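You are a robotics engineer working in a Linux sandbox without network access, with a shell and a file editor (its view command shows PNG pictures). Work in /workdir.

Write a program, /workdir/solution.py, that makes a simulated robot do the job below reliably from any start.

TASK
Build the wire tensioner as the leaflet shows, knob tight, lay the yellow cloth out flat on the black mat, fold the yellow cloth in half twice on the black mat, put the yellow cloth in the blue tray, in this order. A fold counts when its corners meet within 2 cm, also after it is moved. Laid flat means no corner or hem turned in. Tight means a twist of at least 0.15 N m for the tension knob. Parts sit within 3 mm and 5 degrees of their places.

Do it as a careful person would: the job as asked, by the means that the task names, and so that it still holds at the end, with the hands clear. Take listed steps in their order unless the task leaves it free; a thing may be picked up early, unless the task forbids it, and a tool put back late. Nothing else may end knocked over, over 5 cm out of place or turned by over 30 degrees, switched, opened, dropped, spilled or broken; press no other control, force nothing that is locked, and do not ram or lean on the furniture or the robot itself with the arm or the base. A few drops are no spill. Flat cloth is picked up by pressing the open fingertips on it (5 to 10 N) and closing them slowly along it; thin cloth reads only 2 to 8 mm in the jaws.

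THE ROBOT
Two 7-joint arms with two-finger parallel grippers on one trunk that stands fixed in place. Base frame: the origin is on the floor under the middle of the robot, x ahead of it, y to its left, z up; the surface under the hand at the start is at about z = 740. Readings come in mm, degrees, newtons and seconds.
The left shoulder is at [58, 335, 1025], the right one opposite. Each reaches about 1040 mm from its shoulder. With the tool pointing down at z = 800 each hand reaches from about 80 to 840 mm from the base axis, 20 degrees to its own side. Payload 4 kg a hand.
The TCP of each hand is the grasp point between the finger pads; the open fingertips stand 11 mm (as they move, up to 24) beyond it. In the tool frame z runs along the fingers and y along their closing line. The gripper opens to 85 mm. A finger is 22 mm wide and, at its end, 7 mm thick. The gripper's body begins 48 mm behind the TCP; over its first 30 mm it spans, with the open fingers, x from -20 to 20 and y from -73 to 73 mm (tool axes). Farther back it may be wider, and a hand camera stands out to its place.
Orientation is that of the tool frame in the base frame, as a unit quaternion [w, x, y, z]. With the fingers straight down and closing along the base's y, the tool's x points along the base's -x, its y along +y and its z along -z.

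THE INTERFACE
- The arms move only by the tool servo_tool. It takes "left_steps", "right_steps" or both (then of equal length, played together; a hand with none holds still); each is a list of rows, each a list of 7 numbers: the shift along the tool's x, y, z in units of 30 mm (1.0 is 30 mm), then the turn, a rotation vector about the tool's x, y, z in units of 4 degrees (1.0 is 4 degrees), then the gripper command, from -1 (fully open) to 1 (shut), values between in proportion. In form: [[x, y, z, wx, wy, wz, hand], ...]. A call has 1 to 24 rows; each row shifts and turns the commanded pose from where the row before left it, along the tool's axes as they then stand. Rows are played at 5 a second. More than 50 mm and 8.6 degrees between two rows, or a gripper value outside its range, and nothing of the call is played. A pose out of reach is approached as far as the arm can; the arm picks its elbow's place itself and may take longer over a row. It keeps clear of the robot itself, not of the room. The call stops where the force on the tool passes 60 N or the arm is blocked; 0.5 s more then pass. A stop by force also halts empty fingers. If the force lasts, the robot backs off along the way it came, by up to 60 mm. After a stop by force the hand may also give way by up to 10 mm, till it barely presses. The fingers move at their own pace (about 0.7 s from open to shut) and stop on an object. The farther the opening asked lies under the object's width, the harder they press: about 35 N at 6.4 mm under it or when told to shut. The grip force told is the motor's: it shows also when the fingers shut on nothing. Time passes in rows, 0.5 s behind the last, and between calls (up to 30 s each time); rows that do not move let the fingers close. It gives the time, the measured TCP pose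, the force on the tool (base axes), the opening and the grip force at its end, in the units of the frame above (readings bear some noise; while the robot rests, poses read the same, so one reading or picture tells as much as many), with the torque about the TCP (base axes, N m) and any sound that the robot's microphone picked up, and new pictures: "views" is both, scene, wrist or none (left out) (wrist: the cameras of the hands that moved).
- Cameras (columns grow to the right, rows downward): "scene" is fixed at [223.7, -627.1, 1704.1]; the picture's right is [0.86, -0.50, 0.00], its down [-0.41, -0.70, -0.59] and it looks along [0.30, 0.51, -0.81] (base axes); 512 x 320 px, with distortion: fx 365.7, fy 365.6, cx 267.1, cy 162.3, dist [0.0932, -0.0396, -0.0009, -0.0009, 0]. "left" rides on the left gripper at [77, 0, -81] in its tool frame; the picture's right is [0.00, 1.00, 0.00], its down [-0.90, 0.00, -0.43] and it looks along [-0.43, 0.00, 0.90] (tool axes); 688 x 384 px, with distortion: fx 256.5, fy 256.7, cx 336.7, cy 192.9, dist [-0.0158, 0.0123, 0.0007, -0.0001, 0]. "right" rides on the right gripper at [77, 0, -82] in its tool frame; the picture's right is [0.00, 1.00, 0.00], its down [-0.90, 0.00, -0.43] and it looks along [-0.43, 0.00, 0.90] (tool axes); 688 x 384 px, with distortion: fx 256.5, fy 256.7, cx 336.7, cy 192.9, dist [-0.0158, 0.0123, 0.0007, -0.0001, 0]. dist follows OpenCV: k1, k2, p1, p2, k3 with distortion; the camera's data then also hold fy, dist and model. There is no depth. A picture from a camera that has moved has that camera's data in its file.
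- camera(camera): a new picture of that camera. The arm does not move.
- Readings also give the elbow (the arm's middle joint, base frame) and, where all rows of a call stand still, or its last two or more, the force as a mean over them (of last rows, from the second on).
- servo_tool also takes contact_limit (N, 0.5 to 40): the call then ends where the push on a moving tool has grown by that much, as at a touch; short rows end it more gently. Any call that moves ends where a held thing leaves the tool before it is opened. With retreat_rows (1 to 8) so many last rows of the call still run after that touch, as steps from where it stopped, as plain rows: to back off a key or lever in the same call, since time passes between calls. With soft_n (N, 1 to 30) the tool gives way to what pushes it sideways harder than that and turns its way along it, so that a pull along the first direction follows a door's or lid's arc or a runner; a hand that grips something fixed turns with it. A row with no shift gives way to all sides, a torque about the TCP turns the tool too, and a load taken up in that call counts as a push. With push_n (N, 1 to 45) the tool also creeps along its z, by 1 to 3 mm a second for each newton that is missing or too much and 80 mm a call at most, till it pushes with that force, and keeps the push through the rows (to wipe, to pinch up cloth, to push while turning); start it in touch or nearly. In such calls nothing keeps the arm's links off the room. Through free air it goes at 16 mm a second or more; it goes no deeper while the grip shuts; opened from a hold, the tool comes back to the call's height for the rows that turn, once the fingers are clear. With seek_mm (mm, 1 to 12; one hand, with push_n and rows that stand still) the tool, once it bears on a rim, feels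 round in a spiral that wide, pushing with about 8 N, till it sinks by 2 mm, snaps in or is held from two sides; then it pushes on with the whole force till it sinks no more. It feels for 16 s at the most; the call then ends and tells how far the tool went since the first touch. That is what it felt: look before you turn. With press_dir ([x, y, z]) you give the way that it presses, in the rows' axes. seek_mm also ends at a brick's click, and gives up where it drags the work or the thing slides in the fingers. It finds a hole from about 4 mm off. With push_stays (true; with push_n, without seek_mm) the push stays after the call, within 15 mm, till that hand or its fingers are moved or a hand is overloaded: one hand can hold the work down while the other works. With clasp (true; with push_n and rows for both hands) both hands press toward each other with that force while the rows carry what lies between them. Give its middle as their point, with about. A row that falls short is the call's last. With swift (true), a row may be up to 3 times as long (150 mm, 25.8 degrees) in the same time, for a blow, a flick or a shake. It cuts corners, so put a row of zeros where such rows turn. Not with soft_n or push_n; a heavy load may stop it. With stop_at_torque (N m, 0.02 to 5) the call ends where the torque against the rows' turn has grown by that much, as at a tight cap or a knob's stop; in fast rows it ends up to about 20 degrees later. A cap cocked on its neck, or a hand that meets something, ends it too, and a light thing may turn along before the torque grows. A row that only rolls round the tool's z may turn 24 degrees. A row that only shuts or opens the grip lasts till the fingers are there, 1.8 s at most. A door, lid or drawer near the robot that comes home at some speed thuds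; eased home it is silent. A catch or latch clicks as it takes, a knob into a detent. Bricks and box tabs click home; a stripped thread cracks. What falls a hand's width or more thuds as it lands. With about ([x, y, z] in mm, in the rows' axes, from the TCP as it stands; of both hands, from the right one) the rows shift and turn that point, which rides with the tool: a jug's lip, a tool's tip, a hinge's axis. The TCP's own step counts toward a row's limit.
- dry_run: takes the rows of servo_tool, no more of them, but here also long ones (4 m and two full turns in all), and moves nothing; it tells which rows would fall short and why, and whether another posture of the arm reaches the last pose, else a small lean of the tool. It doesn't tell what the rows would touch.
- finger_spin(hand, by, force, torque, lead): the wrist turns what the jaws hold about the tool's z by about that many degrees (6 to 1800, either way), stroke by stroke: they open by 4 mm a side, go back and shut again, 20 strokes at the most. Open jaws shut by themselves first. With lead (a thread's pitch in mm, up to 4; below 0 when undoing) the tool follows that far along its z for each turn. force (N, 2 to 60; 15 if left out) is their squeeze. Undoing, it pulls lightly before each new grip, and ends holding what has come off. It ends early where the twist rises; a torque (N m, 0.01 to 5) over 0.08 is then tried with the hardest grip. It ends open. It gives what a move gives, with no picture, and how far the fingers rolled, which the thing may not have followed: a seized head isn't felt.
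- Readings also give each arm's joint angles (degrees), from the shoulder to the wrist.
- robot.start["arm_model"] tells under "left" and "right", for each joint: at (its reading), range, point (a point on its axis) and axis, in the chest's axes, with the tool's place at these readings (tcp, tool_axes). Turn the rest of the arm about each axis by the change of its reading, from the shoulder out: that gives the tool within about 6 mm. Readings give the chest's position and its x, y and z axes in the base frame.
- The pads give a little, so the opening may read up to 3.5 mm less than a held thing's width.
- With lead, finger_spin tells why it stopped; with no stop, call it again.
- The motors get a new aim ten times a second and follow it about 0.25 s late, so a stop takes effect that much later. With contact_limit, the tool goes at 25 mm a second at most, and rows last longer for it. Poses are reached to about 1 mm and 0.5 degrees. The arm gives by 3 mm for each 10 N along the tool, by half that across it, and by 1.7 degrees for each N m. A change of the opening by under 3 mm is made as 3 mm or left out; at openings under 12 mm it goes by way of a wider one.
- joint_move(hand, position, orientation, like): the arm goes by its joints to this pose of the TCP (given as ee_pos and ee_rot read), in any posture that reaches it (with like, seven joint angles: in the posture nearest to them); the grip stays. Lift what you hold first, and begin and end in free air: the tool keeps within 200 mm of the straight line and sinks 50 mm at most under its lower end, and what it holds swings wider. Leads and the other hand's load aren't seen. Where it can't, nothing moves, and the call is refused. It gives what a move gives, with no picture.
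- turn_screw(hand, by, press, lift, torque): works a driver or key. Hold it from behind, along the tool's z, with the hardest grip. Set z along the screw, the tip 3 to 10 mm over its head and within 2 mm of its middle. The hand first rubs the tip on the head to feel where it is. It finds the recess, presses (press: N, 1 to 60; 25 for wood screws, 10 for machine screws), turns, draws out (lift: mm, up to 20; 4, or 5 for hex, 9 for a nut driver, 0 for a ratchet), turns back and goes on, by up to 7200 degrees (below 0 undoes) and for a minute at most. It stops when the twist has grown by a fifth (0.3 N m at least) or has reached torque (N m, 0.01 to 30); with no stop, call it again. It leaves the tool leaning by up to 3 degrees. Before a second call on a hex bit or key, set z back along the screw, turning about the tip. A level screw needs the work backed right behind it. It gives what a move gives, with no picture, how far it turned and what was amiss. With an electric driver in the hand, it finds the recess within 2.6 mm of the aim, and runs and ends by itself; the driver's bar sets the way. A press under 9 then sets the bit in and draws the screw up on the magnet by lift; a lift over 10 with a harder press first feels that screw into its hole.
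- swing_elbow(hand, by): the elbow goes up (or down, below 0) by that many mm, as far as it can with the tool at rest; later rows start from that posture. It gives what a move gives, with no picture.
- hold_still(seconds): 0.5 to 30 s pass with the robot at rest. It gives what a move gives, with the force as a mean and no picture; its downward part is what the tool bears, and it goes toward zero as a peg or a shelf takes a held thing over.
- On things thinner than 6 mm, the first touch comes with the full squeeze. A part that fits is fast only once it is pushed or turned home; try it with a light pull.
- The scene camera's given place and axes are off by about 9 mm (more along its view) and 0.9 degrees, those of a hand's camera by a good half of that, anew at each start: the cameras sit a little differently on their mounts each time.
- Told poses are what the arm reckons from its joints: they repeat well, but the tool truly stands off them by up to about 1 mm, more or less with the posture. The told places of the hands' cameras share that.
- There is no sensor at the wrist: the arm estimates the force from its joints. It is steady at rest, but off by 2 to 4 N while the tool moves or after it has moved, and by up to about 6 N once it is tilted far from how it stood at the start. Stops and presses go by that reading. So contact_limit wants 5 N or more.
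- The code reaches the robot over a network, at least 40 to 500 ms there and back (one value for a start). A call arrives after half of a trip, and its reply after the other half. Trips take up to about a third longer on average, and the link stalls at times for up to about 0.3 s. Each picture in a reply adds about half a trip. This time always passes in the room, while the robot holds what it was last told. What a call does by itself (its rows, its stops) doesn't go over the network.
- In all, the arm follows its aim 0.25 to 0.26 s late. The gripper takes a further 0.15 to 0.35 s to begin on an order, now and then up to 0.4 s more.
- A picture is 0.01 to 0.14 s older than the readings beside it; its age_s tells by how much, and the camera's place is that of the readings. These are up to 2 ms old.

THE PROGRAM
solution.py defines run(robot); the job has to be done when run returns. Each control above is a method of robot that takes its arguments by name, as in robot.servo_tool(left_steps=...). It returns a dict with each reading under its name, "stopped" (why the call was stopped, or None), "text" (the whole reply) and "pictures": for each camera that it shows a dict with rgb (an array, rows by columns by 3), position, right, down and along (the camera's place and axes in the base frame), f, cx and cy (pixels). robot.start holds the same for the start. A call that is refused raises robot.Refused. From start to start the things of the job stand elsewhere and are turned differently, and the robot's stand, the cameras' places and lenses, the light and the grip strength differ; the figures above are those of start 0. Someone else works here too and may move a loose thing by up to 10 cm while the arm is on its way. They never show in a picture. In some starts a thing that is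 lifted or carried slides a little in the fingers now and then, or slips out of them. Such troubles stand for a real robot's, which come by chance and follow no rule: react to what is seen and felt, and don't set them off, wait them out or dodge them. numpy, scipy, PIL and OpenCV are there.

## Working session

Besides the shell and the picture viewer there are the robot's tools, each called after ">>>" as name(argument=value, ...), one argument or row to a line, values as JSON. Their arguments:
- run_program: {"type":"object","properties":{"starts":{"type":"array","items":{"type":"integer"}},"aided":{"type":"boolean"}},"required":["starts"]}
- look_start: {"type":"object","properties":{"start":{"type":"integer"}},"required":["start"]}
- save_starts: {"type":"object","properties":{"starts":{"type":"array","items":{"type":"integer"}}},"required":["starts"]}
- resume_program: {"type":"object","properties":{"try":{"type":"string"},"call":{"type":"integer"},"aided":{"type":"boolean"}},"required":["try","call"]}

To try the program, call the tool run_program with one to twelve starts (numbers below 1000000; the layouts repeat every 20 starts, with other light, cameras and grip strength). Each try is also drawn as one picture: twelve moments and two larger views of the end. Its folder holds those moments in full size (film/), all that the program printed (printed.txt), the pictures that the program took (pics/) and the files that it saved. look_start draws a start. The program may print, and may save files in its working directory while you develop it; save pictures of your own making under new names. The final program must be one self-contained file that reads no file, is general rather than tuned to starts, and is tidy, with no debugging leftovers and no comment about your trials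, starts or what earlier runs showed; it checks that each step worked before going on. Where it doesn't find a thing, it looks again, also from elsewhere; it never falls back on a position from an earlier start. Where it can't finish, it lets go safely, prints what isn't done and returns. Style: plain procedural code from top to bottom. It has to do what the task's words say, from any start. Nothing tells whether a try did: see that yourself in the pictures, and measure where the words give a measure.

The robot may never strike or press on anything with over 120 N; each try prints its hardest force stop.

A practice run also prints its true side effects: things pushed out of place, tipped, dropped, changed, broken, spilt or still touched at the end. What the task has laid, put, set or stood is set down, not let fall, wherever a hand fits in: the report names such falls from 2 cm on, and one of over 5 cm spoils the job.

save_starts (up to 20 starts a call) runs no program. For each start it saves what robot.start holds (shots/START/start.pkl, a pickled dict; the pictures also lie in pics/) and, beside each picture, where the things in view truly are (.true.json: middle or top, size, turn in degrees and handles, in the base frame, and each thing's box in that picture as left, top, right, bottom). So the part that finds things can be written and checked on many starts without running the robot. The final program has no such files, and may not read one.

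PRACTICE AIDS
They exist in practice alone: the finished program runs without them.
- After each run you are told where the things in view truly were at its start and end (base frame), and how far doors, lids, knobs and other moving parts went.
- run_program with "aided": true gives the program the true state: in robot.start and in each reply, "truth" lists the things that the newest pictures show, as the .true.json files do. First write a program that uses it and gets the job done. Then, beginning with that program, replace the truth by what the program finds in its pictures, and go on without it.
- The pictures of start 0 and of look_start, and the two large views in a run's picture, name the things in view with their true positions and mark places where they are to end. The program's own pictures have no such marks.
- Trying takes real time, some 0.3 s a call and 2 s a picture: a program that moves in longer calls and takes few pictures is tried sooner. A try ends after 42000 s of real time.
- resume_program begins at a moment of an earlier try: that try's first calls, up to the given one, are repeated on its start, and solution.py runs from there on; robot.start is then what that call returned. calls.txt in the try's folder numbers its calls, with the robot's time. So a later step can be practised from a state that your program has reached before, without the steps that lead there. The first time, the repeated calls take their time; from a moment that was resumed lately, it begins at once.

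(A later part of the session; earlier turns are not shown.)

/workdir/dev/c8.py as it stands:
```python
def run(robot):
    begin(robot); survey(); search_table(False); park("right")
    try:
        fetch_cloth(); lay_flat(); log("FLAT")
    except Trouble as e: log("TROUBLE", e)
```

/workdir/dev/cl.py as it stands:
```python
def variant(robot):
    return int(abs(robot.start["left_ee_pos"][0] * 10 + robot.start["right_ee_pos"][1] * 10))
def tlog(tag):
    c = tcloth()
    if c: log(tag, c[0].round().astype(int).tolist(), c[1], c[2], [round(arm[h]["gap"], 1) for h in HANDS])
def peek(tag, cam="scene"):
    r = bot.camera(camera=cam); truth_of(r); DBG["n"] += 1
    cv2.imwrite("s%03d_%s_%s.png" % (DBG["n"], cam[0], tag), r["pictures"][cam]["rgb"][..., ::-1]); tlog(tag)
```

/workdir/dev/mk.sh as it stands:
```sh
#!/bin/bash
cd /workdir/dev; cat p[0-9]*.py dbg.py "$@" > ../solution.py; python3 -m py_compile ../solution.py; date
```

```bash
cd /workdir/dev; cat p2_survey.py p3_parts.py
```

```text
# ---------------------------------------------------------------- the mat and the cameras' mounts

def lab_of(rgb):
    return cv2.cvtColor(np.ascontiguousarray(rgb, np.float32) / 255, cv2.COLOR_RGB2Lab)


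def blur(image, sigma):
    return cv2.GaussianBlur(np.asarray(image, np.float32), (0, 0), sigma)


def disc_kernel(radius):
    return cv2.getStructuringElement(cv2.MORPH_ELLIPSE, (2 * radius + 1, 2 * radius + 1))


def opened(mask, radius):
    return cv2.morphologyEx(mask.astype(np.uint8), cv2.MORPH_OPEN, disc_kernel(radius)) > 0


def closed(mask, radius):
    return cv2.morphologyEx(mask.astype(np.uint8), cv2.MORPH_CLOSE, disc_kernel(radius)) > 0


def largest(mask):
    labels, count = ndimage.label(mask)
    return labels == 1 + np.argmax(np.bincount(labels.ravel())[1:]) if count else mask


def rectangle_of(mask, origin, scale):
    """The smallest rectangle round a mask of a top view: middle, sides, and the bearing of its first side (within 45)."""
    middle, sides, angle = cv2.minAreaRect(np.argwhere(mask).astype(np.float32))
    turned = wrap(angle, 90)
    if abs(wrap(angle - turned, 180)) > 45:
        sides = sides[::-1]
    return {"middle": origin + scale * np.array(middle), "sides": scale * (np.array(sides) + 1), "yaw": turned}


def within_rectangle(points, rectangle):
    """How deep the points lie inside a rectangle; below zero outside it."""
    offsets = np.asarray(points, float)[..., :2] - rectangle["middle"]
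    along = np.stack([offsets @ heading(rectangle["yaw"]), offsets @ heading(rectangle["yaw"] + 90)], -1)
    return (rectangle["sides"] / 2 - np.abs(along)).min(-1)


def find_mat(pictures):
    """The big dark rectangle on the wooden top, or None."""
    votes = 0
    for picture in pictures:
        rgb, valid, origin = top_view(picture, (550, 0), 500, world["mat_z"], 2.0)
        rgb = blur(rgb, 1.0) + 4
        wooden = np.log(rgb[..., 0] / rgb[..., 2]) > 0.3
        greenish = np.log(rgb[..., 1] ** 2 / (rgb[..., 0] * rgb[..., 2])) > 0.3
        dark = ~wooden & ~greenish & (rgb.max(-1) < 1.6 * rgb.min(-1)) & (rgb.mean(-1) < 135)
        votes = votes + valid * np.where(dark, 1, -1)
    labels, count = ndimage.label(opened(votes > 0, 12))
    for label in range(1, count + 1):
        region = ndimage.binary_fill_holes(labels == label)
        mat = rectangle_of(region, origin, 2.0)
        full = region.sum() * 4 / mat["sides"].prod()
        if full > 0.88 and 370 < mat["sides"].min() and mat["sides"].max() < 500 and mat["middle"][0] > 330:
            return mat
    return None


def matching_spots(pictures, mount):
    """Pixels at which two pictures show the same spot of the mat's mottling."""
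    views = []
    for picture in pictures:
        arm[picture["hand"]]["mount"] = mount
        rgb, valid, origin = top_view(picture, world["mat"]["middle"], 200, world["mat_z"])
        grey = np.log(rgb.mean(-1) + 8)
        views.append((blur(grey, 1.5) - blur(grey, 6), valid))
    matches, size, reach = [], 24, 18
    for i, j in zip(*np.triu_indices(len(pictures), 1)):
        spots = []
        for row in range(size + reach, 400 - size - reach, 22):
            for column in range(size + reach, 400 - size - reach, 22):
                near = np.s_[row - size:row + size + 1, column - size:column + size + 1]
                wide = np.s_[row - size - reach:row + size + reach + 1, column - size - reach:column + size + reach + 1]
                if not (views[i][1][near].all() and views[j][1][near].all()) or views[i][0][near].std() > 0.08:
                    continue
                fit = cv2.matchTemplate(views[j][0][wide], views[i][0][near], cv2.TM_CCOEFF_NORMED)
                a, b = np.unravel_index(fit.argmax(), fit.shape)
                if fit[a, b] > 0.7 and 0 < min(a, b) and max(a, b) < 2 * reach:
                    shift = np.array([a + vertex(fit[a - 1:a + 2, b]), b + vertex(fit[a, b - 1:b + 2])]) - reach
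                    spots.append([origin + (row, column), origin + (row, column) + shift])
        if spots:
            spots = with_z(spots, world["mat_z"])
            matches.append((i, j, project(pictures[i], spots[:, 0]), project(pictures[j], spots[:, 1])))
    return matches


def vertex(three):
    """Where the parabola through three evenly spaced values peaks, from the middle one."""
    bend = three[0] - 2 * three[1] + three[2]
    return 0.5 * (three[0] - three[2]) / bend if bend < 0 else 0.0


def fit_mount(pictures):
    """The camera's shift and turn on its mount that make all the pictures of the mat agree; and how well they do."""
    mount, spread = np.zeros(6), np.inf
    for _ in range(2):
        matches = matching_spots(pictures, mount)
        if sum(len(match[2]) for match in matches) < 30:
            return np.zeros(6), np.inf

        def errors(guess):
            apart = [on_level(pictures[i], a, world["mat_z"], guess) - on_level(pictures[j], b, world["mat_z"], guess)
                     for i, j, a, b in matches]
            return np.concatenate([np.vstack(apart)[:, :2].ravel(), guess * [0.05, 0.05, 0.05, 0.5, 0.5, 0.5]])

        fit = least_squares(errors, mount, loss="soft_l1", f_scale=0.5)
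        mount, spread = fit.x, float(np.median(np.abs(fit.fun)))
    return mount, spread


def look_for_mat(hand):
    """Look down from high up, from one place after another, till the whole mat is seen."""
    pictures = []
    for x, y in ((520, -90), (520, 130), (400, -160), (620, 60)):
        go(hand, viewing_pose((x, y), 1200, 90 * SIDE[hand], 15), step=48, within=15)
        pictures.append(shoot(hand))
        world["mat"] = find_mat(pictures) if len(pictures) > 1 else None
        if world["mat"]:
            return pictures
    raise Trouble("the black mat was not found")


def calibrate(hand):
    """Find how the hand's camera sits on its mount, from several views of the bare mat."""
    pictures = []
    for shift in (20, 60):
        for x, height, yaw in ((-85, 165, 90), (85, 165, 90), (0, 95, 90), (0, 95, 15), (0, 165, 105), (0, 130, 195)):
            go(hand, pose_at(world["mat"]["middle"] + (x, shift), world["table"] + height, yaw * SIDE[hand]))
            pictures.append(shoot(hand))
        arm[hand]["mount"], spread = fit_mount(pictures)
        log("mount", hand, arm[hand]["mount"].round(2).tolist(), spread)
        if spread < 0.6:
            return
    raise Trouble("the %s hand's camera could not be checked against the mat" % hand)


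def survey():
    """Find the mat and its height, and calibrate both hand cameras on it."""
    for hand in HANDS:
        reset_posture(hand)
    pictures = look_for_mat("left")
    world["mat_z"] = feel_surface("left", world["mat"]["middle"]) + 0.3
    world["table"] = world["mat_z"] - 2
    arm["left"]["grip"] = -1.0
    calibrate("left")
    world["mat"] = find_mat(pictures) or world["mat"]
    park("left")
    calibrate("right")
    log("mat", world["mat"], world["mat_z"])


# ---------------------------------------------------------------- seeing the tensioner's parts

PARTS = {
    "pressure disc": {"radius": 19.0, "height": 8.0, "hole": 4.5, "squeeze": 38.0},
    "felt pad": {"radius": 17.0, "height": 10.0, "hole": 4.2, "squeeze": 7.0},
    "buffer sleeve": {"radius": 11.0, "height": 22.0, "hole": 4.3, "squeeze": 5.0},
    "thrust collar": {"radius": 13.0, "height": 9.0, "hole": 4.5, "squeeze": 26.0},
    "tension knob": {"radius": 16.5, "height": 16.0, "hole": 3.8, "squeeze": 33.0},
}
LEAFLET_ORDER = ["pressure disc", "felt pad", "felt pad", "pressure disc", "buffer sleeve", "thrust collar"]
KNOB = "tension knob"
HOLE_RADIUS = 4.7
PLATE_SIDES = np.array([100.0, 80.0])
PLATE_HEIGHT, HUB_HEIGHT, STUD_HEIGHT = 12.0, 22.0, 103.0
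HUB_RADIUS, STUD_RADIUS = 22.0, 3.7
PALM_ROOM = 46.0
THREAD_START, THREAD_PITCH = 6.6, 1.25


def edge_field(rgb, valid, sigma):
    """Each pixel's edge as a complex number: twice the edge's bearing, and a length near 1 for any clear edge."""
    tones = blur(np.log(rgb + 12), sigma)
    down, across = np.gradient(tones, axis=(0, 1))
    field = ((down + 1j * across) ** 2).sum(-1)
    return field / (np.abs(field) + 0.002) * ndimage.binary_erosion(valid, iterations=2)


def ring_response(field, radius):
    """How fully a circle of this radius, round each pixel, runs along edges."""
    span = np.arange(-int(radius) - 3, int(radius) + 4)
    offset = span[:, None] + 1j * span[None, :]
    weight = np.exp(-0.5 * ((np.abs(offset) - radius) / 0.8) ** 2)
    kernel = weight / weight.sum() * np.exp(2j * np.angle(offset))
    return sum(cv2.filter2D(np.float32(part(field)), -1, np.float32(part(kernel))) for part in (np.real, np.imag))


def kind_by_colour(colour, wood):
    """The parts that can have this colour, judged against the wooden top in the same light."""
    red, green, blue = np.log((colour + 4) / (wood + 4))
    warmth, yellowness = red - green, green - blue
    if warmth > 0.3:
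        return ["buffer sleeve"]
    if yellowness > 0.0 and green > -0.3:
        return ["thrust collar"]
    if green > 0.2:
        return ["felt pad", "thrust collar", "pressure disc"] if yellowness > -0.26 else ["pressure disc", "felt pad"]
    if warmth > -0.1:
        return []
    return ["tension knob", "pressure disc"] if green > -0.3 else ["tension knob"]


def wood_colour(rgb, valid):
    warm = valid & (np.log((rgb[..., 0] + 4) / (rgb[..., 2] + 4)) > 0.4)
    if warm.sum() > 1500:
        world["wood"] = np.median(rgb[warm], axis=0)
    return world["wood"]


def is_paper(rgb):
    return rgb[..., 2] > 1.9 * world["wood"][2]


def printed(picture, xy, radius):
    """Whether what is seen at this place is a drawing on the leaflet: it has paper round it."""
    ring = project(picture, with_z(xy[:2] + radius * heading(np.arange(0, 360, 5)).T, world["table"]))
    valid = sample(clear_of_fingers(picture), ring) > 0.99
    return (is_paper(sample(picture["rgb"], ring)) & valid).sum() > 0.45 * valid.sum()


def fit_circle(picture, centre, radius, play, radius_play, normal=(0.0, 0.0, 1.0)):
    """The circle near a given one that runs best along edges in the picture: its centre, its radius and how well (0 to 1)."""
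    first = unit(np.cross([0.0, 1.0, 0.0], normal))
    plane = np.array([first, np.cross(normal, first)])
    spokes = heading(np.arange(0, 360, 5)).T
    span = min(1.5 * play + radius_play + 1, radius - 0.5)
    radii = radius + np.arange(-span, 1.5 * play + radius_play + 1, 0.1)
    pixels = project(picture, centre + (spokes @ plane)[:, None] * radii[None, :, None])
    tones = sample(np.log(picture["rgb"].astype(np.float32) + 12), pixels)
    edges = np.linalg.norm(ndimage.gaussian_filter1d(tones, 3, axis=1, order=1, mode="nearest"), axis=-1)
    edges /= edges.max(1, keepdims=True) + 0.002
    best, coarse = np.array([0.0, 0.0, radius]), 0.5
    for reach, stride in (([play, play, radius_play], coarse), ([coarse, coarse, min(coarse, radius_play)], 0.1)):
        grid = np.meshgrid(*[b + np.arange(-r, r + stride / 2, stride) for b, r in zip(best, reach)])
        tries = np.stack(grid, -1).reshape(-1, 3)
        along = tries[:, :2] @ spokes.T
        hits = along + np.sqrt(np.maximum(tries[:, 2:] ** 2 - (tries[:, :2] ** 2).sum(1)[:, None] + along ** 2, 0))
        index = np.clip(np.round((hits - radii[0]) / 0.1).astype(int), 0, len(radii) - 1)
        scores = edges[np.arange(len(spokes)), index].mean(1)
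        best = tries[scores.argmax()]
    return centre + best[:2] @ plane, best[2], float(scores.max())


def surface_under(xy):
    return world["mat_z"] if within_rectangle(xy, world["mat"]) > 0 else world["table"]


def parts_in(picture, centre, half):
    """The parts that lie flat near a place in this picture, the clearest first."""
    found = []
    for kind, shape in PARTS.items():
        rgb, valid, origin = top_view(picture, centre, half, world["table"] + shape["height"])
        field = edge_field(rgb, valid, 0.8)
        rim, hole = ring_response(field, shape["radius"]), ring_response(field, HOLE_RADIUS)
        score = 0.6 * rim + 0.4 * hole
        wood = wood_colour(rgb, valid)
        for spot in np.argwhere((score > 0.62) & (hole > 0.5) & (score == ndimage.maximum_filter(score, 15))):
            face = spot + (shape["radius"] + HOLE_RADIUS) / 2 * heading(np.arange(0, 360, 15)).T
            kinds = kind_by_colour(np.median(sample(rgb, face[:, ::-1]), axis=0), wood)
            if kind in kinds and not printed(picture, origin + spot, 42):
                top = with_z(origin + spot, surface_under(origin + spot) + shape["height"])
                top, radius, _ = fit_circle(picture, top, shape["radius"], 2.0, 2.5)
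                doubt = 0.15 * abs(radius - shape["radius"]) + 0.04 * kinds.index(kind)
                found.append({"kind": kind, "top": top, "radius": radius, "score": float(score[tuple(spot)]) - doubt})
    return distinct(found)


def distinct(parts):
    kept = []
    for part in sorted(parts, key=lambda part: -part["score"]):
        if all(distance(part["top"], other["top"]) > 20 for other in kept):
            kept.append(part)
    return kept


def green_in(picture, centre, half):
    """Where a top view at the height of the foot's plate is green, and the place of its first pixel."""
    rgb, valid, origin = top_view(picture, centre, half, world["table"] + PLATE_HEIGHT)
    red, green, blue = np.moveaxis(np.log((blur(rgb, 1.0) + 4) / (wood_colour(rgb, valid) + 4)), -1, 0)
    return opened(valid & (green - red > 0.37) & (2 * green - red - blue > 0.12), 2), origin


def foot_in(picture, centre, half):
    """The green plate of the tensioner's foot in this picture, or None. Its yaw is that of its long side."""
    green, origin = green_in(picture, centre, half)
    labels, count = ndimage.label(green)
    for label in range(1, count + 1):
        region = labels == label
        if not 4000 < region.sum() < 9500:
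            continue
        plate = rectangle_of(region, origin, 1.0)
        if plate["sides"][1] > plate["sides"][0]:
            plate.update(sides=plate["sides"][::-1], yaw=plate["yaw"] + 90)
        if np.abs(plate["sides"] - PLATE_SIDES).max() < 12 and not printed(picture, plate["middle"], 75):
            return plate
    return None
```

```bash
cd /workdir/dev; cat p4_tensioner.py; cat c7.py; ./mk.sh cl.py c8.py
```

```text
# ---------------------------------------------------------------- building the tensioner

def over_stud():
    """The TCP height at which a held part clears the stud."""
    return world["table"] + STUD_HEIGHT + 42


def remember(picture, centre, half):
    """Update the lists of loose parts and the foot's place from a picture."""
    seen = parts_in(picture, centre, half)
    world["foot"] = foot_in(picture, centre, half) or world["foot"]
    if world["foot"]:
        seen = [part for part in seen if distance(part["top"], world["foot"]["middle"]) > 30]
    world["parts"] = distinct(seen + world["parts"])
    return seen


def search_table(wide):
    """Look over the table beside the mat for the foot and the loose parts; if wide, over the mat and farther out too."""
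    spots = [(-90, -250), (90, -250), (90, -430), (-90, -430)]
    if wide:
        spots = [(0, 100), (0, -80)] + spots[:3] + [(60, -580), (-120, -580)] + spots[3:]
    world["parts"], tall = [], []
    arm["right"]["grip"] = -1.0
    for spot in spots:
        xy = world["mat"]["middle"] + spot
        travel("right", viewing_pose(xy, world["table"] + 330, -90, 15), over_stud() + 60, step=48, within=15)
        picture = shoot("right")
        remember(picture, xy + (0, -60), 300)
        rgb, valid, origin = top_view(picture, xy + (200, 0), 240, world["table"], 4.0)
        pale = valid & is_paper(rgb) & (rgb[..., 0] > rgb[..., 2])
        tall.append(origin + 4.0 * np.argwhere(opened(closed(pale, 3), 9))[::5])
    tall = np.vstack(tall)
    world["leaflet"] = tall[tall[:, 0] > world["mat"]["middle"][0] + 100]
    log("search", [(p["kind"], p["top"][:2].round().tolist(), round(p["score"], 2)) for p in world["parts"]], world["foot"], len(world["leaflet"]))


def room_for_hand(xy, yaw, gap, low_things, tall_things):
    """The least distance from the fingers to low things, and from the hand's body and camera to tall ones."""
    room = 40.0
    shapes = [(low_things, (0, 0), (11, gap / 2 + 9)), (tall_things, (0, 0), (22, gap / 2 + 38)),
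              (tall_things, (0, 0), (42, 42)), (tall_things, (-65, 0), (35, 25))]
    for things, middle, half_sides in shapes:
        for points, radius in things:
            if len(points):
                offsets = np.atleast_2d(points)[:, :2] - xy[:2]
                local = np.column_stack([offsets @ heading(yaw), offsets @ heading(yaw + 90)]) - middle
                beyond = np.abs(local) - half_sides
                outside = np.linalg.norm(np.maximum(beyond, 0), axis=1) + np.minimum(beyond.max(1), 0)
                room = min(room, outside.min() - radius)
    return room


def plate_points():
    foot = world["foot"]
    along, across = heading(foot["yaw"]), heading(foot["yaw"] + 90)
    return [foot["middle"] + a * along + b * across for a in np.linspace(-50, 50, 7) for b in np.linspace(-40, 40, 6)]


def foot_obstacles():
    """The foot's plate, and its stud and the two places where its eyelet may stand."""
    middle, along = world["foot"]["middle"], heading(world["foot"]["yaw"])
    return [(plate_points(), 2)], [([middle], 8), ([middle + 42 * along, middle - 42 * along], 0)]


def picking_yaw(part, gap):
    """The yaw that leaves the most room round the hand at this part; of equally good ones, one that needs little turning."""
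    low, tall = foot_obstacles()
    low += [([other["top"]], other["radius"]) for other in world["parts"] if distance(other["top"], part["top"]) > 15]
    tall.append((world["leaflet"], -25))
    target = stacking_yaw()
    return max(wrist_yaws("right", part["top"], 0.0, 10.0),
               key=lambda yaw: min(room_for_hand(part["top"], yaw, gap, low, tall), 18) - 0.02 * abs(yaw - target))


def stacking_yaw():
    """A yaw that keeps the fingers off the foot's eyelet and the camera off the leaflet."""
    foot = world["foot"]
    options = [(yaw, off) for off in (-25, 0, 25) for yaw in wrist_yaws("right", foot["middle"], foot["yaw"] + off)]
    return max(options, key=lambda o: min(room_for_hand(foot["middle"], o[0], 55, [], [(world["leaflet"], -25)]), 25)
               - 0.05 * abs(o[0] + 80) - 0.15 * abs(o[1]))[0]


def inspect_part(part, gap):
    """Look at a part from straight above. Returns it as now seen, with the yaw to take it at, or None if it is gone."""
    for _ in range(3):
        yaw = picking_yaw(part, gap)
        travel("right", viewing_pose(part["top"][:2] - 10 * heading(yaw), over_stud() + 81, yaw), over_stud())
        world["parts"] = [other for other in world["parts"] if distance(other["top"], part["top"]) > 25]
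        seen = [other for other in remember(shoot("right"), part["top"], 150) if other["kind"] == part["kind"]]
        if not seen:
            return None
        before, part = part, min(seen, key=lambda other: distance(other["top"], part["top"]))
        if distance(part["top"], before["top"]) < 15:
            return dict(part, yaw=yaw)
    return None


def holding(kind):
    """Whether the right hand presses on something as wide as this part."""
    shape = PARTS[kind]
    return -min(shape["squeeze"] - 1, 6) < arm["right"]["gap"] - 2 * shape["radius"] < 3 and arm["right"]["squeeze"] > 2


def rim_seen(picture, kind, top):
    """Whether the picture shows the rim of such a part round this point."""
    found, _, quality = fit_circle(picture, top, PARTS[kind]["radius"], 2.0, 0.0)
    log("rim", kind, found - top, quality)
    return quality > 0.52


def take_part(part, gap):
    """Grip a part low down by its rim and lift it. Returns where its top's middle lies in the tool frame, or None."""
    shape = PARTS[part["kind"]]
    floor = part["top"][2] - shape["height"]
    grasp = pose_at(part["top"], floor + 1.5 + tip_reach(2 * shape["radius"] - 2), part["yaw"])
    travel("right", pose_at(grasp, grasp[2] + shape["height"] + 6, grasp[3]), over_stud(), within=1.5)
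    held = None
    if rim_seen(shoot("right"), part["kind"], part["top"]):
        lower("right", grasp, 5, 9)
        if arm["right"]["pose"][2] < grasp[2] + 2.5:
            set_jaws({"right": 2 * shape["radius"] - shape["squeeze"]})
            pose = arm["right"]["pose"]
            log("gripped", part["kind"], arm["right"]["gap"], arm["right"]["squeeze"], pose - grasp, arm["right"]["force"])
            held = axes_of(pose).T @ (part["top"] - pose[:3]) * [1, 0, 1]
    if held is not None and holding(part["kind"]):
        go("right", at_height("right", grasp[2] + 12), step=12, within=8)
    else:
        set_jaws({"right": gap})
    go("right", at_height("right", over_stud()))
    return held if holding(part["kind"]) else None


def fetch(kind):
    """Find a part of this kind and pick it up. Returns where its top's middle lies in the tool frame."""
    gap = 2 * PARTS[kind]["radius"] + 16
    searches = 0
    for _ in range(10):
        known = [part for part in world["parts"] if part["kind"] == kind]
        if not known:
            if searches == 2:
                break
            search_table(wide=searches > 0)
            searches += 1
            continue
        arm["right"]["grip"] = grip_for(gap)
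        part = inspect_part(known[0], gap)
        held = take_part(part, gap) if part else None
        if held is not None:
            world["parts"] = [other for other in world["parts"] if distance(other["top"], part["top"]) > 15]
            return held
    raise Trouble("the %s could not be found and picked up" % kind)


def stud_in(picture):
    """Keep the stud's top and direction from a picture taken straight above it. Returns whether it was seen."""
    foot = world["foot"]
    under = [surface_under(point) for point in plate_points()]
    floor = np.mean([np.mean(under), np.max(under)])
    base, _, sure = fit_circle(picture, with_z(foot["middle"], floor + HUB_HEIGHT), HUB_RADIUS, 3.0, 0.0)
    base = base if sure > 0.5 else with_z(foot["middle"], base[2])
    fits = [fit_circle(picture, with_z(base[:2] + shift, floor + STUD_HEIGHT), STUD_RADIUS, 1.5, 0.5)
            for shift in [np.zeros(2), *(2.8 * heading(np.arange(0, 360, 60)).T)]]
    top, _, quality = max(fits, key=lambda fit: fit[2])
    log("stud", foot["middle"], base, sure, top, quality, np.ptp(under))
    world["stud"] = top
    world["axis"] = unit(top - base) if np.ptp(under) else np.array([0.0, 0.0, 1.0])
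    return quality > 0.55


def locate_stud():
    """Look at the stud from straight above. Returns the picture."""
    for attempt in range(6):
        aim, yaw = world["foot"]["middle"], stacking_yaw()
        travel("right", viewing_pose(aim - (9 - 3 * attempt) * heading(yaw), over_stud() + 81, yaw), over_stud())
        picture = shoot("right")
        foot = foot_in(picture, aim, 190)
        if foot is None:
            go("right", viewing_pose(aim - 40 * heading(yaw), world["table"] + 340, yaw, 10), within=15)
            world["foot"] = foot_in(shoot("right"), aim, 260) or world["foot"]
            continue
        world["foot"] = foot
        if distance(foot["middle"], aim) < 6 and stud_in(picture):
            return picture
    raise Trouble("the stud of the tensioner's foot was not found")


def foot_in_place(picture):
    """Whether what this picture shows of the foot's plate lies where the plate was last seen."""
    green, origin = green_in(picture, world["foot"]["middle"], 130)
    depths = within_rectangle(origin + np.argwhere(largest(green)), world["foot"])
    log("in place", len(depths), (depths < -3).sum())
    return len(depths) > 1500 and np.mean(depths < -4) < 0.02


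def held_as_seen(picture, kind, held):
    """Where the held part's underside lies in the tool frame, by where this picture shows its rim and its hole."""
    shape, axes, tcp = PARTS[kind], axes_of(picture["pose"]), picture["pose"][:3]
    bevel = tcp + axes @ (held + [0, 0, 0.9])
    rgb, valid, origin = top_view(picture, bevel, 30, bevel[2], 0.5)
    field = edge_field(rgb, np.ones_like(valid), 1.2)
    field /= np.abs(field) + 0.3
    score = ring_response(field, 2 * shape["radius"]) + ring_response(field, 2 * shape["hole"])
    shifts = (with_z(origin + 0.5 * np.moveaxis(np.indices(score.shape), 0, -1), bevel[2]) - bevel) @ axes
    score *= (np.abs(shifts[..., 0]) < 9) & (np.abs(shifts[..., 1]) < 2.5)
    shift = shifts[np.unravel_index(score.argmax(), score.shape)] * [1, 1, 0]
    log("in hand", held, shift, score.max(), arm["right"]["gap"])
    trust = 0.0 if score.max() < 0.7 else 0.5 if np.linalg.norm(shift) < 2 else 1.0
    return held + trust * shift + [0, 0, shape["height"]]


def pose_on_stud(point, depth, yaw):
    """The pose, with the tool along the stud, that puts a point of the tool frame this far down the stud's axis."""
    axis = world["axis"]
    pose = pose_at((0, 0), 0, yaw, lean_toward(-axis, np.degrees(np.arccos(min(axis[2], 1.0)))))
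    pose[:3] = world["stud"] - depth * axis - axes_of(pose) @ point
    return pose


def depth_on_stud(point):
    pose = arm["right"]["pose"]
    return float((world["stud"] - pose[:3] - axes_of(pose) @ point) @ world["axis"])


def bring_over_stud(kind, held):
    """Hold the part just over the stud. Returns the middle of its underside in the tool frame, or None if it is lost."""
    for _ in range(4):
        picture = locate_stud() if holding(kind) else None
        if not holding(kind):
            return None
        under, yaw = held_as_seen(picture, kind, held), picture["pose"][3]
        go("right", pose_on_stud(under, -14, yaw), pose_on_stud(under, -6, yaw), within=0.7)
        picture = shoot("right")
        if holding(kind) and foot_in_place(picture):
            under = (under + held_as_seen(picture, kind, held)) / 2
            go("right", pose_on_stud(under, -4, yaw), within=0.6)
            return under
    raise Trouble("the %s could not be brought over the stud" % kind)


def thread_on(kind, held, seat):
    """Slide the held part down the stud, whose top stands seat above the stack, till it rests there or the palm is near."""
    for _ in range(4):
        under = bring_over_stud(kind, held)
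        if under is None:
            return
        yaw = arm["right"]["pose"][3]
        touched = lower("right", pose_on_stud(under, min(8, seat - 1.5), yaw), 2, 6)
        log("enter", touched, depth_on_stud(under), arm["right"]["force"])
        if touched and holding(kind) and depth_on_stud(under) < 3:
            before = arm["right"]["pose"].copy()
            hold("right", 5, push_n=8, seek_mm=4)
            log("seek", depth_on_stud(under), axes_of(before).T @ (arm["right"]["pose"] - before)[:3])
            under[:2] = (axes_of(arm["right"]["pose"]).T @ (world["stud"] - arm["right"]["pose"][:3]))[:2]
        if depth_on_stud(under) > 3 and holding(kind):
            goal = min(seat + 1.5, PALM_ROOM + under[2])
            touched = lower("right", pose_on_stud(under, goal, yaw), 5, 14)
            log("down", touched, depth_on_stud(under), seat, arm["right"]["force"])
            if depth_on_stud(under) > goal - 8 or not holding(kind):
                return
        go("right", at_height("right", over_stud()))
    raise Trouble("the %s does not go down the stud" % kind)


def on_stack(kind, seat):
    """Let go, rise and see whether such a part now lies on the stack."""
    set_jaws({"right": 2 * PARTS[kind]["radius"] + 14})
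    log("opened", arm["right"]["torque"][2])
    go("right", at_height("right", over_stud()))
    top = world["stud"] - (seat - PARTS[kind]["height"]) * world["axis"]
    for turn in (0, 180):
        yaw = wrist_yaws("right", top, arm["right"]["pose"][3] + turn, 360)[:1] or [arm["right"]["pose"][3]]
        go("right", pose_at(top, over_stud(), yaw[0]))
        if rim_seen(shoot("right"), kind, top):
            return True
    return False


def stroke_left():
    """How far the right wrist can still turn clockwise."""
    return arm["right"]["pose"][3] - middle_yaw("right", arm["right"]["pose"]) + 125


def turn_knob(angle, step, **options):
    """Turn the held knob, pressing on it so that the foot stays put. Returns whether it met a twist, and how far it went."""
    before = arm["right"]["pose"][3]
    stopped = roll("right", angle, step, push_n=10, **options)
    world["knob turned"] += before - arm["right"]["pose"][3]
    log("stroke", bool(stopped), round(before - arm["right"]["pose"][3]), round(world["knob turned"]), arm["right"]["pose"][:3], arm["right"]["force"], arm["right"]["torque"][2])
    return bool(stopped), before - arm["right"]["pose"][3]


def stack_part(kind, seat):
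    """Put a part of this kind on the stud, whose top stands seat above where the part comes to rest."""
    for _ in range(5):
        thread_on(kind, fetch(kind), seat)
        world["knob turned"] = 0.0
        if kind == KNOB and holding(kind):
            turn_knob(np.clip(stroke_left(), 24, 240), 12, stop_at_torque=0.45)
        if on_stack(kind, seat):
            return
    raise Trouble("the %s is not on the stud" % kind)


def grip_knob(seat):
    """Take the knob afresh where it now stands on the stud, with the wrist wound back for a full stroke."""
    depth = min(THREAD_START + THREAD_PITCH * world["knob turned"] / 360, seat)
    under = np.array([0.0, 0.0, tip_reach(31) + 0.5])
    yaw = middle_yaw("right", world["stud"]) + 115
    set_jaws({"right": 2 * PARTS[KNOB]["radius"] + 14})
    if yaw - arm["right"]["pose"][3] > 10:
        roll("right", arm["right"]["pose"][3] - yaw, 23)
    pose = pose_on_stud(under, depth, yaw)
    go("right", pose_at(pose, arm["right"]["pose"][2], yaw, pose[4:]), within=1.5)
    lower("right", pose, 5, 9)
    set_jaws({"right": 0})
    log("knob", arm["right"]["pose"] - pose, arm["right"]["gap"], arm["right"]["force"], arm["right"]["torque"][2])
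    if not holding(KNOB):
        raise Trouble("the knob could not be gripped on the stud")


def tighten_knob(seat):
    """Screw the knob down till the wrist feels it resist with well over the twist asked for."""
    full_travel = 360 * (seat - THREAD_START) / THREAD_PITCH
    grip_knob(seat)
    met = False
    for _ in range(60):
        near_seat = world["knob turned"] > full_travel - 360
        if world["knob turned"] > full_travel + 720:
            break
        if stroke_left() < 55:
            grip_knob(seat)
        if not (met and near_seat):
            met = turn_knob(min(stroke_left() - 25, 240), 12, stop_at_torque=0.3 if near_seat else 0.45)[0]
            continue
        met, went = turn_knob(24, 3, stop_at_torque=0.3)
        if met and went < 12:
            turn_knob(18, 2)
            loaded = arm["right"]["torque"][2]
            set_jaws({"right": 2 * PARTS[KNOB]["radius"] + 14})
            log("twist", loaded - arm["right"]["torque"][2])
            if loaded - arm["right"]["torque"][2] > 0.25 and on_stack(KNOB, seat):
                log(DBG["truth"].get(KNOB), DBG["truth"].get("tensioner foot"))
                return
            grip_knob(seat)
    raise Trouble("the knob is not tight")


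def build_tensioner():
    search_table(wide=False)
    if world["foot"] is None:
        search_table(wide=True)
    if world["foot"] is None:
        raise Trouble("the tensioner's foot was not found")
    seat = STUD_HEIGHT - HUB_HEIGHT
    for kind in LEAFLET_ORDER:
        stack_part(kind, seat)
        seat -= PARTS[kind]["height"]
    stack_part(KNOB, THREAD_START)
    tighten_knob(seat)
    park("right")
def fold(ids, L, out, end_mid, want, tag, gap=48, inset=10):
    z = world["mat_z"] + 24.5; sp = {}
    for h, (i, j) in zip(HANDS, (ids, ids[::-1])):
        c, u, v = frame(i, j)
        if tag == "f2": c, u, v = tcloth()[0][0 if h == "left" else 1][:2], None, None
        sp[h] = None if u is None else (c + inset * u + (gap / 2 + 3) * v, -v, near_yaw(h, c, bearing(v) + 90, want[h]))
    return sp
def hangfold(sp, L, out, end_mid, yaws, targets, gap=48):
    z = world["mat_z"] + 24.5
    pinch2(sp, gap); peek("p")
    half = distance(arm["left"]["pose"], arm["right"]["pose"]) / 2; u = unit((arm["left"]["pose"] - arm["right"]["pose"])[:2])
    side = np.array([out[1], -out[0]]); side = side * np.sign(side @ u)
    def at(s, hh): return {h: leaned(h, end_mid + s * out + half * SIDE[h] * side, z + hh, yaws[h]) for h in HANDS}
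    H = L - gap; s0 = ((arm["left"]["pose"] + arm["right"]["pose"])[:2] / 2 - end_mid) @ out
    log(move(path(at(s0 - 30, 0.4 * H), at(s0 - 50, 0.8 * H), at(30, H + 20)), step=25, within=20)); rest(1.0); peek("hang")
    R = L / 2 - gap
    move(path(at(0, H - 12), at(-L / 2 - 5, R + 4)), step=15, within=20); peek("half")
    move(path(at(-L / 2 + 0.35 * R, 0.85 * R), at(-L / 2 + 0.65 * R, 0.55 * R)), step=15, within=20)
    for h in HANDS: shoot(h, "mid")
    tlog("mid"); C = tcloth()[0][:, :2]; b = targets(C)
    shift = ((b["left"] + b["right"]) / 2 - end_mid) @ side
    def end(ds, hh): return {h: pose_at(end_mid + ((b[h] - end_mid) @ out - gap + ds) * out + (shift + half * SIDE[h]) * side, z + hh, yaws[h]) for h in HANDS}
    move(path(end(0, 28), end(0, 5)), step=10, within=20)
    for h in HANDS: shoot(h, "end")
    tlog("end")
    sweep({h: out for h in HANDS}, (0, gap + 6), 3)
    tlog("open")
    move({h: [at_height(h, z + 60)] for h in HANDS})
    for h in HANDS: shoot(h, "rel")
    P = look_at_mat(); tlog("folded")
def run(robot):
    restore(robot); peek("x"); m = world["mat"]["middle"]
    sp = {}
    for h, i, j, want in (("left", 0, 1, 180), ("right", 1, 0, -180)):
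        c, u, v = frame(i, j); xy = c + 10 * u + 27 * v
        sp[h] = (xy, -v, near_yaw(h, xy, bearing(v) + 90, want))
    hangfold(sp, 340, np.array([0, 1.0]), m + (0, 90), {"left": 180, "right": -180}, lambda C: {"left": C[3], "right": C[2]})
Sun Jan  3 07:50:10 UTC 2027
```

>>> run_program(
  starts=[0,1,2,3,4,6,7,8],
  aided=true,
)

```text
start 0: the program ran to its end; ended at 1032 s after 395 calls; force stops 0; side effects: tn cloth is still touched; picture: runs/024_start0/film.png
truly, at the start (base frame, mm): tensioner foot middle [398.0, -181.0, 791.0], turned -71.0 degrees; pressure disc middle [688.0, -153.0, 744.0], turned 79.0 degrees; felt pad middle [470.0, -303.0, 745.0], turned 131.0 degrees; felt pad middle [611.0, -285.0, 745.0], turned 156.0 degrees; pressure disc middle [634.0, -407.0, 744.0], turned 159.0 degrees; buffer sleeve middle [743.0, -267.0, 751.0], turned 164.0 degrees; thrust collar middle [453.0, -411.0, 744.0], turned 44.0 degrees; tension knob middle [607.0, -191.0, 748.0], turned -126.0 degrees; yellow cloth middle [811.0, 379.0, 760.0], its own corners [[813.0, 460.0, 781.0], [708.0, 413.0, 745.0], [788.0, 282.0, 776.0], [894.0, 334.0, 745.0]], 25% lying open; black mat top [545.0, 100.0, 742.0], turned -90.0 degrees; tray top [470.0, 471.0, 744.0], turned -89.0 degrees; blue tray middle [470.0, 471.0, 752.0], turned -89.0 degrees
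truly, at the end (base frame, mm): tensioner foot middle [398.0, -181.0, 791.0], turned -71.0 degrees; pressure disc middle [688.0, -153.0, 744.0], turned 79.0 degrees; felt pad middle [470.0, -303.0, 745.0], turned 131.0 degrees; felt pad middle [611.0, -285.0, 745.0], turned 156.0 degrees; pressure disc middle [634.0, -407.0, 744.0], turned 159.0 degrees; buffer sleeve middle [743.0, -267.0, 751.0], turned 164.0 degrees; thrust collar middle [453.0, -411.0, 744.0], turned 44.0 degrees; yellow cloth middle [579.0, 98.0, 750.0], its own corners [[448.0, 104.0, 743.0], [653.0, 301.0, 750.0], [423.0, 72.0, 743.0], [613.0, -78.0, 769.0]], 51% lying open; black mat top [545.0, 100.0, 742.0], turned -90.0 degrees; tray top [470.0, 471.0, 744.0], turned -89.0 degrees; white tub middle [809.0, 379.0, 760.0], turned -59.0 degrees; blue tray middle [470.0, 471.0, 752.0], turned -89.0 degrees; tensioner leaflet middle [918.0, -308.0, 873.0], turned -94.0 degrees

start 1: the program ran to its end; ended at 985 s after 406 calls; force stops 0; side effects: none; picture: runs/024_start1/film.png
truly, at the start (base frame, mm): tensioner foot middle [402.0, -233.0, 791.0], turned -157.0 degrees; pressure disc middle [393.0, -350.0, 744.0], turned 137.0 degrees; felt pad middle [288.0, -354.0, 745.0], turned 46.0 degrees; felt pad middle [550.0, -394.0, 745.0], turned 79.0 degrees; pressure disc middle [550.0, -464.0, 744.0], turned 156.0 degrees; buffer sleeve middle [527.0, -237.0, 751.0], turned 157.0 degrees; thrust collar middle [288.0, -413.0, 744.0], turned -134.0 degrees; tension knob middle [431.0, -470.0, 748.0], turned 67.0 degrees; yellow cloth middle [593.0, 425.0, 760.0], its own corners [[636.0, 494.0, 781.0], [523.0, 507.0, 745.0], [524.0, 354.0, 776.0], [641.0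, 344.0, 745.0]], 24% lying open; black mat top [445.0, 50.0, 742.0], turned -90.0 degrees; tray top [377.0, 417.0, 744.0], turned -89.0 degrees; white tub middle [592.0, 426.0, 760.0], turned -90.0 degrees; tensioner leaflet middle [781.0, -292.0, 873.0], turned -92.0 degrees; blue tray middle [377.0, 417.0, 752.0], turned -89.0 degrees
truly, at the end (base frame, mm): tensioner foot middle [402.0, -233.0, 791.0], turned -157.0 degrees; pressure disc middle [393.0, -350.0, 744.0], turned 137.0 degrees; felt pad middle [288.0, -354.0, 745.0], turned 46.0 degrees; buffer sleeve middle [527.0, -237.0, 751.0], turned 157.0 degrees; yellow cloth middle [584.0, 66.0, 748.0], its own corners [[616.0, -150.0, 766.0], [496.0, 17.0, 743.0], [644.0, 285.0, 748.0], [436.0, 96.0, 755.0]], 54% lying open; black mat top [445.0, 50.0, 742.0], turned -90.0 degrees; tray top [377.0, 417.0, 744.0], turned -89.0 degrees; white tub middle [592.0, 426.0, 760.0], turned -90.0 degrees; tensioner leaflet middle [781.0, -292.0, 873.0], turned -92.0 degrees; blue tray middle [377.0, 417.0, 752.0], turned -89.0 degrees

start 2: the program ran to its end; ended at 331 s after 140 calls; force stops 0; side effects: none; picture: runs/024_start2/film.png
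truly, at the start (base frame, mm): tensioner foot middle [730.0, -352.0, 791.0], turned -84.0 degrees; pressure disc middle [565.0, -306.0, 744.0], turned -170.0 degrees; felt pad middle [549.0, -450.0, 745.0], turned -151.0 degrees; felt pad middle [720.0, -216.0, 745.0], turned -149.0 degrees; pressure disc middle [447.0, -293.0, 744.0], turned -89.0 degrees; buffer sleeve middle [615.0, -361.0, 751.0], turned -172.0 degrees; thrust collar middle [632.0, -200.0, 744.0], turned -26.0 degrees; tension knob middle [371.0, -294.0, 748.0], turned -21.0 degrees; yellow cloth middle [722.0, 377.0, 760.0], its own corners [[750.0, 453.0, 781.0], [636.0, 443.0, 745.0], [669.0, 293.0, 776.0], [785.0, 308.0, 745.0]], 25% lying open; black mat top [545.0, 50.0, 742.0], turned -90.0 degrees; tray top [473.0, 447.0, 744.0], turned -84.0 degrees; blue tray middle [473.0, 447.0, 752.0], turned -84.0 degrees; white tub middle [720.0, 377.0, 760.0], turned -79.0 degrees
truly, at the end (base frame, mm): tensioner foot middle [730.0, -352.0, 791.0], turned -84.0 degrees; pressure disc middle [565.0, -306.0, 744.0], turned -170.0 degrees; felt pad middle [549.0, -450.0, 745.0], turned -151.0 degrees; felt pad middle [720.0, -216.0, 745.0], turned -149.0 degrees; pressure disc middle [447.0, -293.0, 744.0], turned -89.0 degrees; buffer sleeve middle [615.0, -361.0, 751.0], turned -172.0 degrees; thrust collar middle [632.0, -200.0, 744.0], turned -26.0 degrees; tension knob middle [371.0, -294.0, 748.0], turned -21.0 degrees; yellow cloth middle [523.0, 65.0, 743.0], its own corners [[354.0, -85.0, 743.0], [355.0, 210.0, 743.0], [687.0, 212.0, 743.0], [682.0, -87.0, 744.0]], 100% lying open; black mat top [545.0, 50.0, 742.0], turned -90.0 degrees; tray top [473.0, 447.0, 744.0], turned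 -84.0 degrees; white tub middle [720.0, 377.0, 760.0], turned -79.0 degrees; blue tray middle [473.0, 447.0, 752.0], turned -84.0 degrees

start 3: the program ran to its end; ended at 672 s after 260 calls; force stops 0; side effects: none; picture: runs/024_start3/film.png
truly, at the start (base frame, mm): tensioner foot middle [490.0, -413.0, 791.0], turned -176.0 degrees; pressure disc middle [415.0, -210.0, 744.0], turned -37.0 degrees; felt pad middle [583.0, -259.0, 745.0], turned -68.0 degrees; felt pad middle [515.0, -241.0, 745.0], turned 12.0 degrees; pressure disc middle [647.0, -254.0, 744.0], turned 130.0 degrees; buffer sleeve middle [655.0, -356.0, 751.0], turned -46.0 degrees; thrust collar middle [652.0, -477.0, 744.0], turned 154.0 degrees; tension knob middle [749.0, -205.0, 748.0], turned -91.0 degrees; yellow cloth middle [859.0, 369.0, 760.0], its own corners [[889.0, 444.0, 781.0], [775.0, 437.0, 745.0], [804.0, 286.0, 776.0], [921.0, 298.0, 745.0]], 24% lying open; black mat top [595.0, 50.0, 742.0], turned -90.0 degrees; tray top [522.0, 398.0, 744.0], turned -91.0 degrees; blue tray middle [522.0, 398.0, 752.0], turned -91.0 degrees
truly, at the end (base frame, mm): tensioner foot middle [490.0, -413.0, 791.0], turned -176.0 degrees; pressure disc middle [415.0, -210.0, 744.0], turned -37.0 degrees; felt pad middle [583.0, -259.0, 745.0], turned -68.0 degrees; felt pad middle [515.0, -241.0, 745.0], turned 12.0 degrees; pressure disc middle [647.0, -254.0, 744.0], turned 130.0 degrees; buffer sleeve middle [655.0, -356.0, 751.0], turned -46.0 degrees; thrust collar middle [652.0, -477.0, 744.0], turned 154.0 degrees; tension knob middle [749.0, -205.0, 748.0], turned -91.0 degrees; yellow cloth middle [539.0, 67.0, 744.0], its own corners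 [[394.0, 244.0, 747.0], [688.0, 230.0, 743.0], [680.0, -102.0, 746.0], [388.0, -90.0, 744.0]], 98% lying open; black mat top [595.0, 50.0, 742.0], turned -90.0 degrees; tray top [522.0, 398.0, 744.0], turned -91.0 degrees; blue tray middle [522.0, 398.0, 752.0], turned -91.0 degrees; white tub middle [858.0, 369.0, 760.0], turned -80.0 degrees

start 4: the program ran to its end; ended at 1128 s after 368 calls; force stops 0; side effects: tn cloth is still touched; picture: runs/024_start4/film.png
truly, at the start (base frame, mm): tensioner foot middle [449.0, -151.0, 793.0], turned -47.0 degrees; pressure disc middle [615.0, -355.0, 744.0], turned 159.0 degrees; felt pad middle [322.0, -369.0, 745.0], turned 55.0 degrees; felt pad middle [251.0, -208.0, 745.0], turned -72.0 degrees; pressure disc middle [372.0, -280.0, 744.0], turned -3.0 degrees; buffer sleeve middle [503.0, -319.0, 751.0], turned 49.0 degrees; thrust collar middle [314.0, -231.0, 744.0], turned -3.0 degrees; tension knob middle [619.0, -211.0, 748.0], turned 51.0 degrees; yellow cloth middle [699.0, 408.0, 760.0], its own corners [[774.0, 438.0, 781.0], [691.0, 516.0, 745.0], [601.0, 392.0, 776.0], [690.0, 315.0, 745.0]], 25% lying open; black mat top [445.0, 100.0, 742.0], turned -90.0 degrees; tray top [351.0, 457.0, 744.0], turned -91.0 degrees; blue tray middle [351.0, 457.0, 752.0], turned -91.0 degrees; tensioner leaflet middle [800.0, -258.0, 873.0], turned -87.0 degrees
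truly, at the end (base frame, mm): tensioner foot middle [449.0, -151.0, 793.0], turned -47.0 degrees; pressure disc middle [615.0, -355.0, 744.0], turned 159.0 degrees; felt pad middle [322.0, -369.0, 745.0], turned 55.0 degrees; felt pad middle [251.0, -208.0, 745.0], turned -72.0 degrees; pressure disc middle [372.0, -280.0, 744.0], turned -3.0 degrees; buffer sleeve middle [503.0, -319.0, 751.0], turned 49.0 degrees; thrust collar middle [314.0, -231.0, 744.0], turned -3.0 degrees; tension knob middle [619.0, -211.0, 748.0], turned 51.0 degrees; yellow cloth middle [583.0, 107.0, 746.0], its own corners [[622.0, 339.0, 748.0], [463.0, 136.0, 743.0], [617.0, -111.0, 751.0], [470.0, 97.0, 743.0]], 53% lying open; black mat top [445.0, 100.0, 742.0], turned -90.0 degrees; tray top [351.0, 457.0, 744.0], turned -91.0 degrees; white tub middle [642.0, 441.0, 760.0], turned -109.0 degrees; tensioner leaflet middle [800.0, -258.0, 873.0], turned -87.0 degrees; blue tray middle [351.0, 457.0, 752.0], turned -91.0 degrees

start 6: the program ran to its end; ended at 957 s after 390 calls; force stops 0; side effects: tn cloth is still touched; picture: runs/024_start6/film.png
truly, at the start (base frame, mm): tensioner foot middle [398.0, -208.0, 791.0], turned -16.0 degrees; pressure disc middle [503.0, -188.0, 744.0], turned 84.0 degrees; felt pad middle [689.0, -308.0, 745.0], turned 39.0 degrees; felt pad middle [696.0, -168.0, 745.0], turned -150.0 degrees; pressure disc middle [487.0, -310.0, 744.0], turned 32.0 degrees; buffer sleeve middle [622.0, -183.0, 751.0], turned 45.0 degrees; thrust collar middle [594.0, -267.0, 744.0], turned -107.0 degrees; tension knob middle [392.0, -325.0, 748.0], turned 127.0 degrees; yellow cloth middle [707.0, 457.0, 760.0], its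 own corners [[756.0, 522.0, 781.0], [644.0, 546.0, 745.0], [632.0, 393.0, 776.0], [748.0, 373.0, 745.0]], 24% lying open; black mat top [545.0, 100.0, 742.0], turned -90.0 degrees; tray top [474.0, 465.0, 744.0], turned -96.0 degrees; blue tray middle [474.0, 465.0, 752.0], turned -96.0 degrees; white tub middle [706.0, 458.0, 760.0], turned -95.0 degrees
truly, at the end (base frame, mm): tensioner foot middle [398.0, -208.0, 791.0], turned -16.0 degrees; pressure disc middle [503.0, -188.0, 744.0], turned 84.0 degrees; felt pad middle [689.0, -308.0, 745.0], turned 39.0 degrees; felt pad middle [696.0, -168.0, 745.0], turned -150.0 degrees; buffer sleeve middle [622.0, -183.0, 751.0], turned 45.0 degrees; thrust collar middle [594.0, -267.0, 744.0], turned -107.0 degrees; tension knob middle [392.0, -325.0, 748.0], turned 127.0 degrees; yellow cloth middle [589.0, 141.0, 752.0], its own corners [[523.0, 125.0, 744.0], [734.0, 271.0, 743.0], [510.0, 138.0, 743.0], [479.0, -16.0, 754.0]], 53% lying open; black mat top [545.0, 100.0, 742.0], turned -90.0 degrees; tray top [474.0, 465.0, 744.0], turned -96.0 degrees; white tub middle [706.0, 458.0, 760.0], turned -95.0 degrees; blue tray middle [474.0, 465.0, 752.0], turned -96.0 degrees

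start 7: the program ran to its end; ended at 337 s after 156 calls; force stops 0; side effects: none; picture: runs/024_start7/film.png
truly, at the start (base frame, mm): tensioner foot middle [486.0, -234.0, 791.0], turned 132.0 degrees; pressure disc middle [556.0, -361.0, 744.0], turned -122.0 degrees; felt pad middle [447.0, -463.0, 745.0], turned -173.0 degrees; felt pad middle [431.0, -367.0, 745.0], turned 151.0 degrees; pressure disc middle [716.0, -202.0, 744.0], turned 176.0 degrees; buffer sleeve middle [775.0, -232.0, 751.0], turned 165.0 degrees; thrust collar middle [585.0, -473.0, 744.0], turned -74.0 degrees; tension knob middle [659.0, -416.0, 748.0], turned 99.0 degrees; yellow cloth middle [771.0, 382.0, 760.0], its own corners [[839.0, 426.0, 781.0], [742.0, 486.0, 745.0], [679.0, 346.0, 776.0], [781.0, 289.0, 745.0]], 24% lying open; black mat top [595.0, 50.0, 742.0], turned -90.0 degrees; tray top [502.0, 408.0, 744.0], turned -91.0 degrees; blue tray middle [502.0, 408.0, 752.0], turned -91.0 degrees
truly, at the end (base frame, mm): tensioner foot middle [486.0, -234.0, 791.0], turned 132.0 degrees; pressure disc middle [556.0, -361.0, 744.0], turned -122.0 degrees; felt pad middle [447.0, -463.0, 745.0], turned -173.0 degrees; felt pad middle [431.0, -367.0, 745.0], turned 151.0 degrees; pressure disc middle [716.0, -202.0, 744.0], turned 176.0 degrees; buffer sleeve middle [775.0, -232.0, 751.0], turned 165.0 degrees; thrust collar middle [585.0, -473.0, 744.0], turned -74.0 degrees; tension knob middle [659.0, -416.0, 748.0], turned 99.0 degrees; yellow cloth middle [574.0, 57.0, 744.0], its own corners [[743.0, 218.0, 743.0], [748.0, -67.0, 743.0], [417.0, -102.0, 743.0], [406.0, 199.0, 746.0]], 99% lying open; black mat top [595.0, 50.0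, 742.0], turned -90.0 degrees; tray top [502.0, 408.0, 744.0], turned -91.0 degrees; blue tray middle [502.0, 408.0, 752.0], turned -91.0 degrees; white tub middle [770.0, 383.0, 760.0], turned -115.0 degrees

start 8: the program ran to its end; ended at 1094 s after 402 calls; force stops 0; side effects: none; picture: runs/024_start8/film.png
truly, at the start (base frame, mm): tensioner foot middle [299.0, -270.0, 791.0], turned 57.0 degrees; pressure disc middle [535.0, -383.0, 744.0], turned -142.0 degrees; felt pad middle [616.0, -297.0, 745.0], turned -73.0 degrees; felt pad middle [419.0, -187.0, 746.0], turned 84.0 degrees; pressure disc middle [332.0, -376.0, 744.0], turned -38.0 degrees; buffer sleeve middle [493.0, -266.0, 751.0], turned 159.0 degrees; thrust collar middle [358.0, -438.0, 744.0], turned 125.0 degrees; tension knob middle [493.0, -190.0, 748.0], turned 89.0 degrees; yellow cloth middle [733.0, 326.0, 760.0], its own corners [[756.0, 403.0, 781.0], [643.0, 388.0, 745.0], [684.0, 240.0, 776.0], [799.0, 260.0, 745.0]], 25% lying open; black mat top [445.0, 50.0, 742.0], turned -90.0 degrees; tray top [369.0, 403.0, 744.0], turned -91.0 degrees; tensioner leaflet middle [791.0, -278.0, 873.0], turned -96.0 degrees; blue tray middle [369.0, 403.0, 752.0], turned -91.0 degrees
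truly, at the end (base frame, mm): tensioner foot middle [299.0, -270.0, 791.0], turned 57.0 degrees; pressure disc middle [535.0, -383.0, 744.0], turned -142.0 degrees; felt pad middle [616.0, -297.0, 745.0], turned -73.0 degrees; felt pad middle [419.0, -187.0, 746.0], turned 84.0 degrees; pressure disc middle [332.0, -376.0, 744.0], turned -38.0 degrees; buffer sleeve middle [493.0, -266.0, 751.0], turned 159.0 degrees; thrust collar middle [358.0, -438.0, 744.0], turned 125.0 degrees; tension knob middle [493.0, -190.0, 748.0], turned 89.0 degrees; yellow cloth middle [575.0, 73.0, 746.0], its own corners [[649.0, -158.0, 753.0], [438.0, 44.0, 743.0], [630.0, 287.0, 743.0], [441.0, 92.0, 760.0]], 55% lying open; black mat top [445.0, 50.0, 742.0], turned -90.0 degrees; tray top [369.0, 403.0, 744.0], turned -91.0 degrees; white tub middle [804.0, 269.0, 760.0], turned -20.0 degrees; tensioner leaflet middle [791.0, -278.0, 873.0], turned -96.0 degrees; blue tray middle [369.0, 403.0, 752.0], turned -91.0 degrees
```

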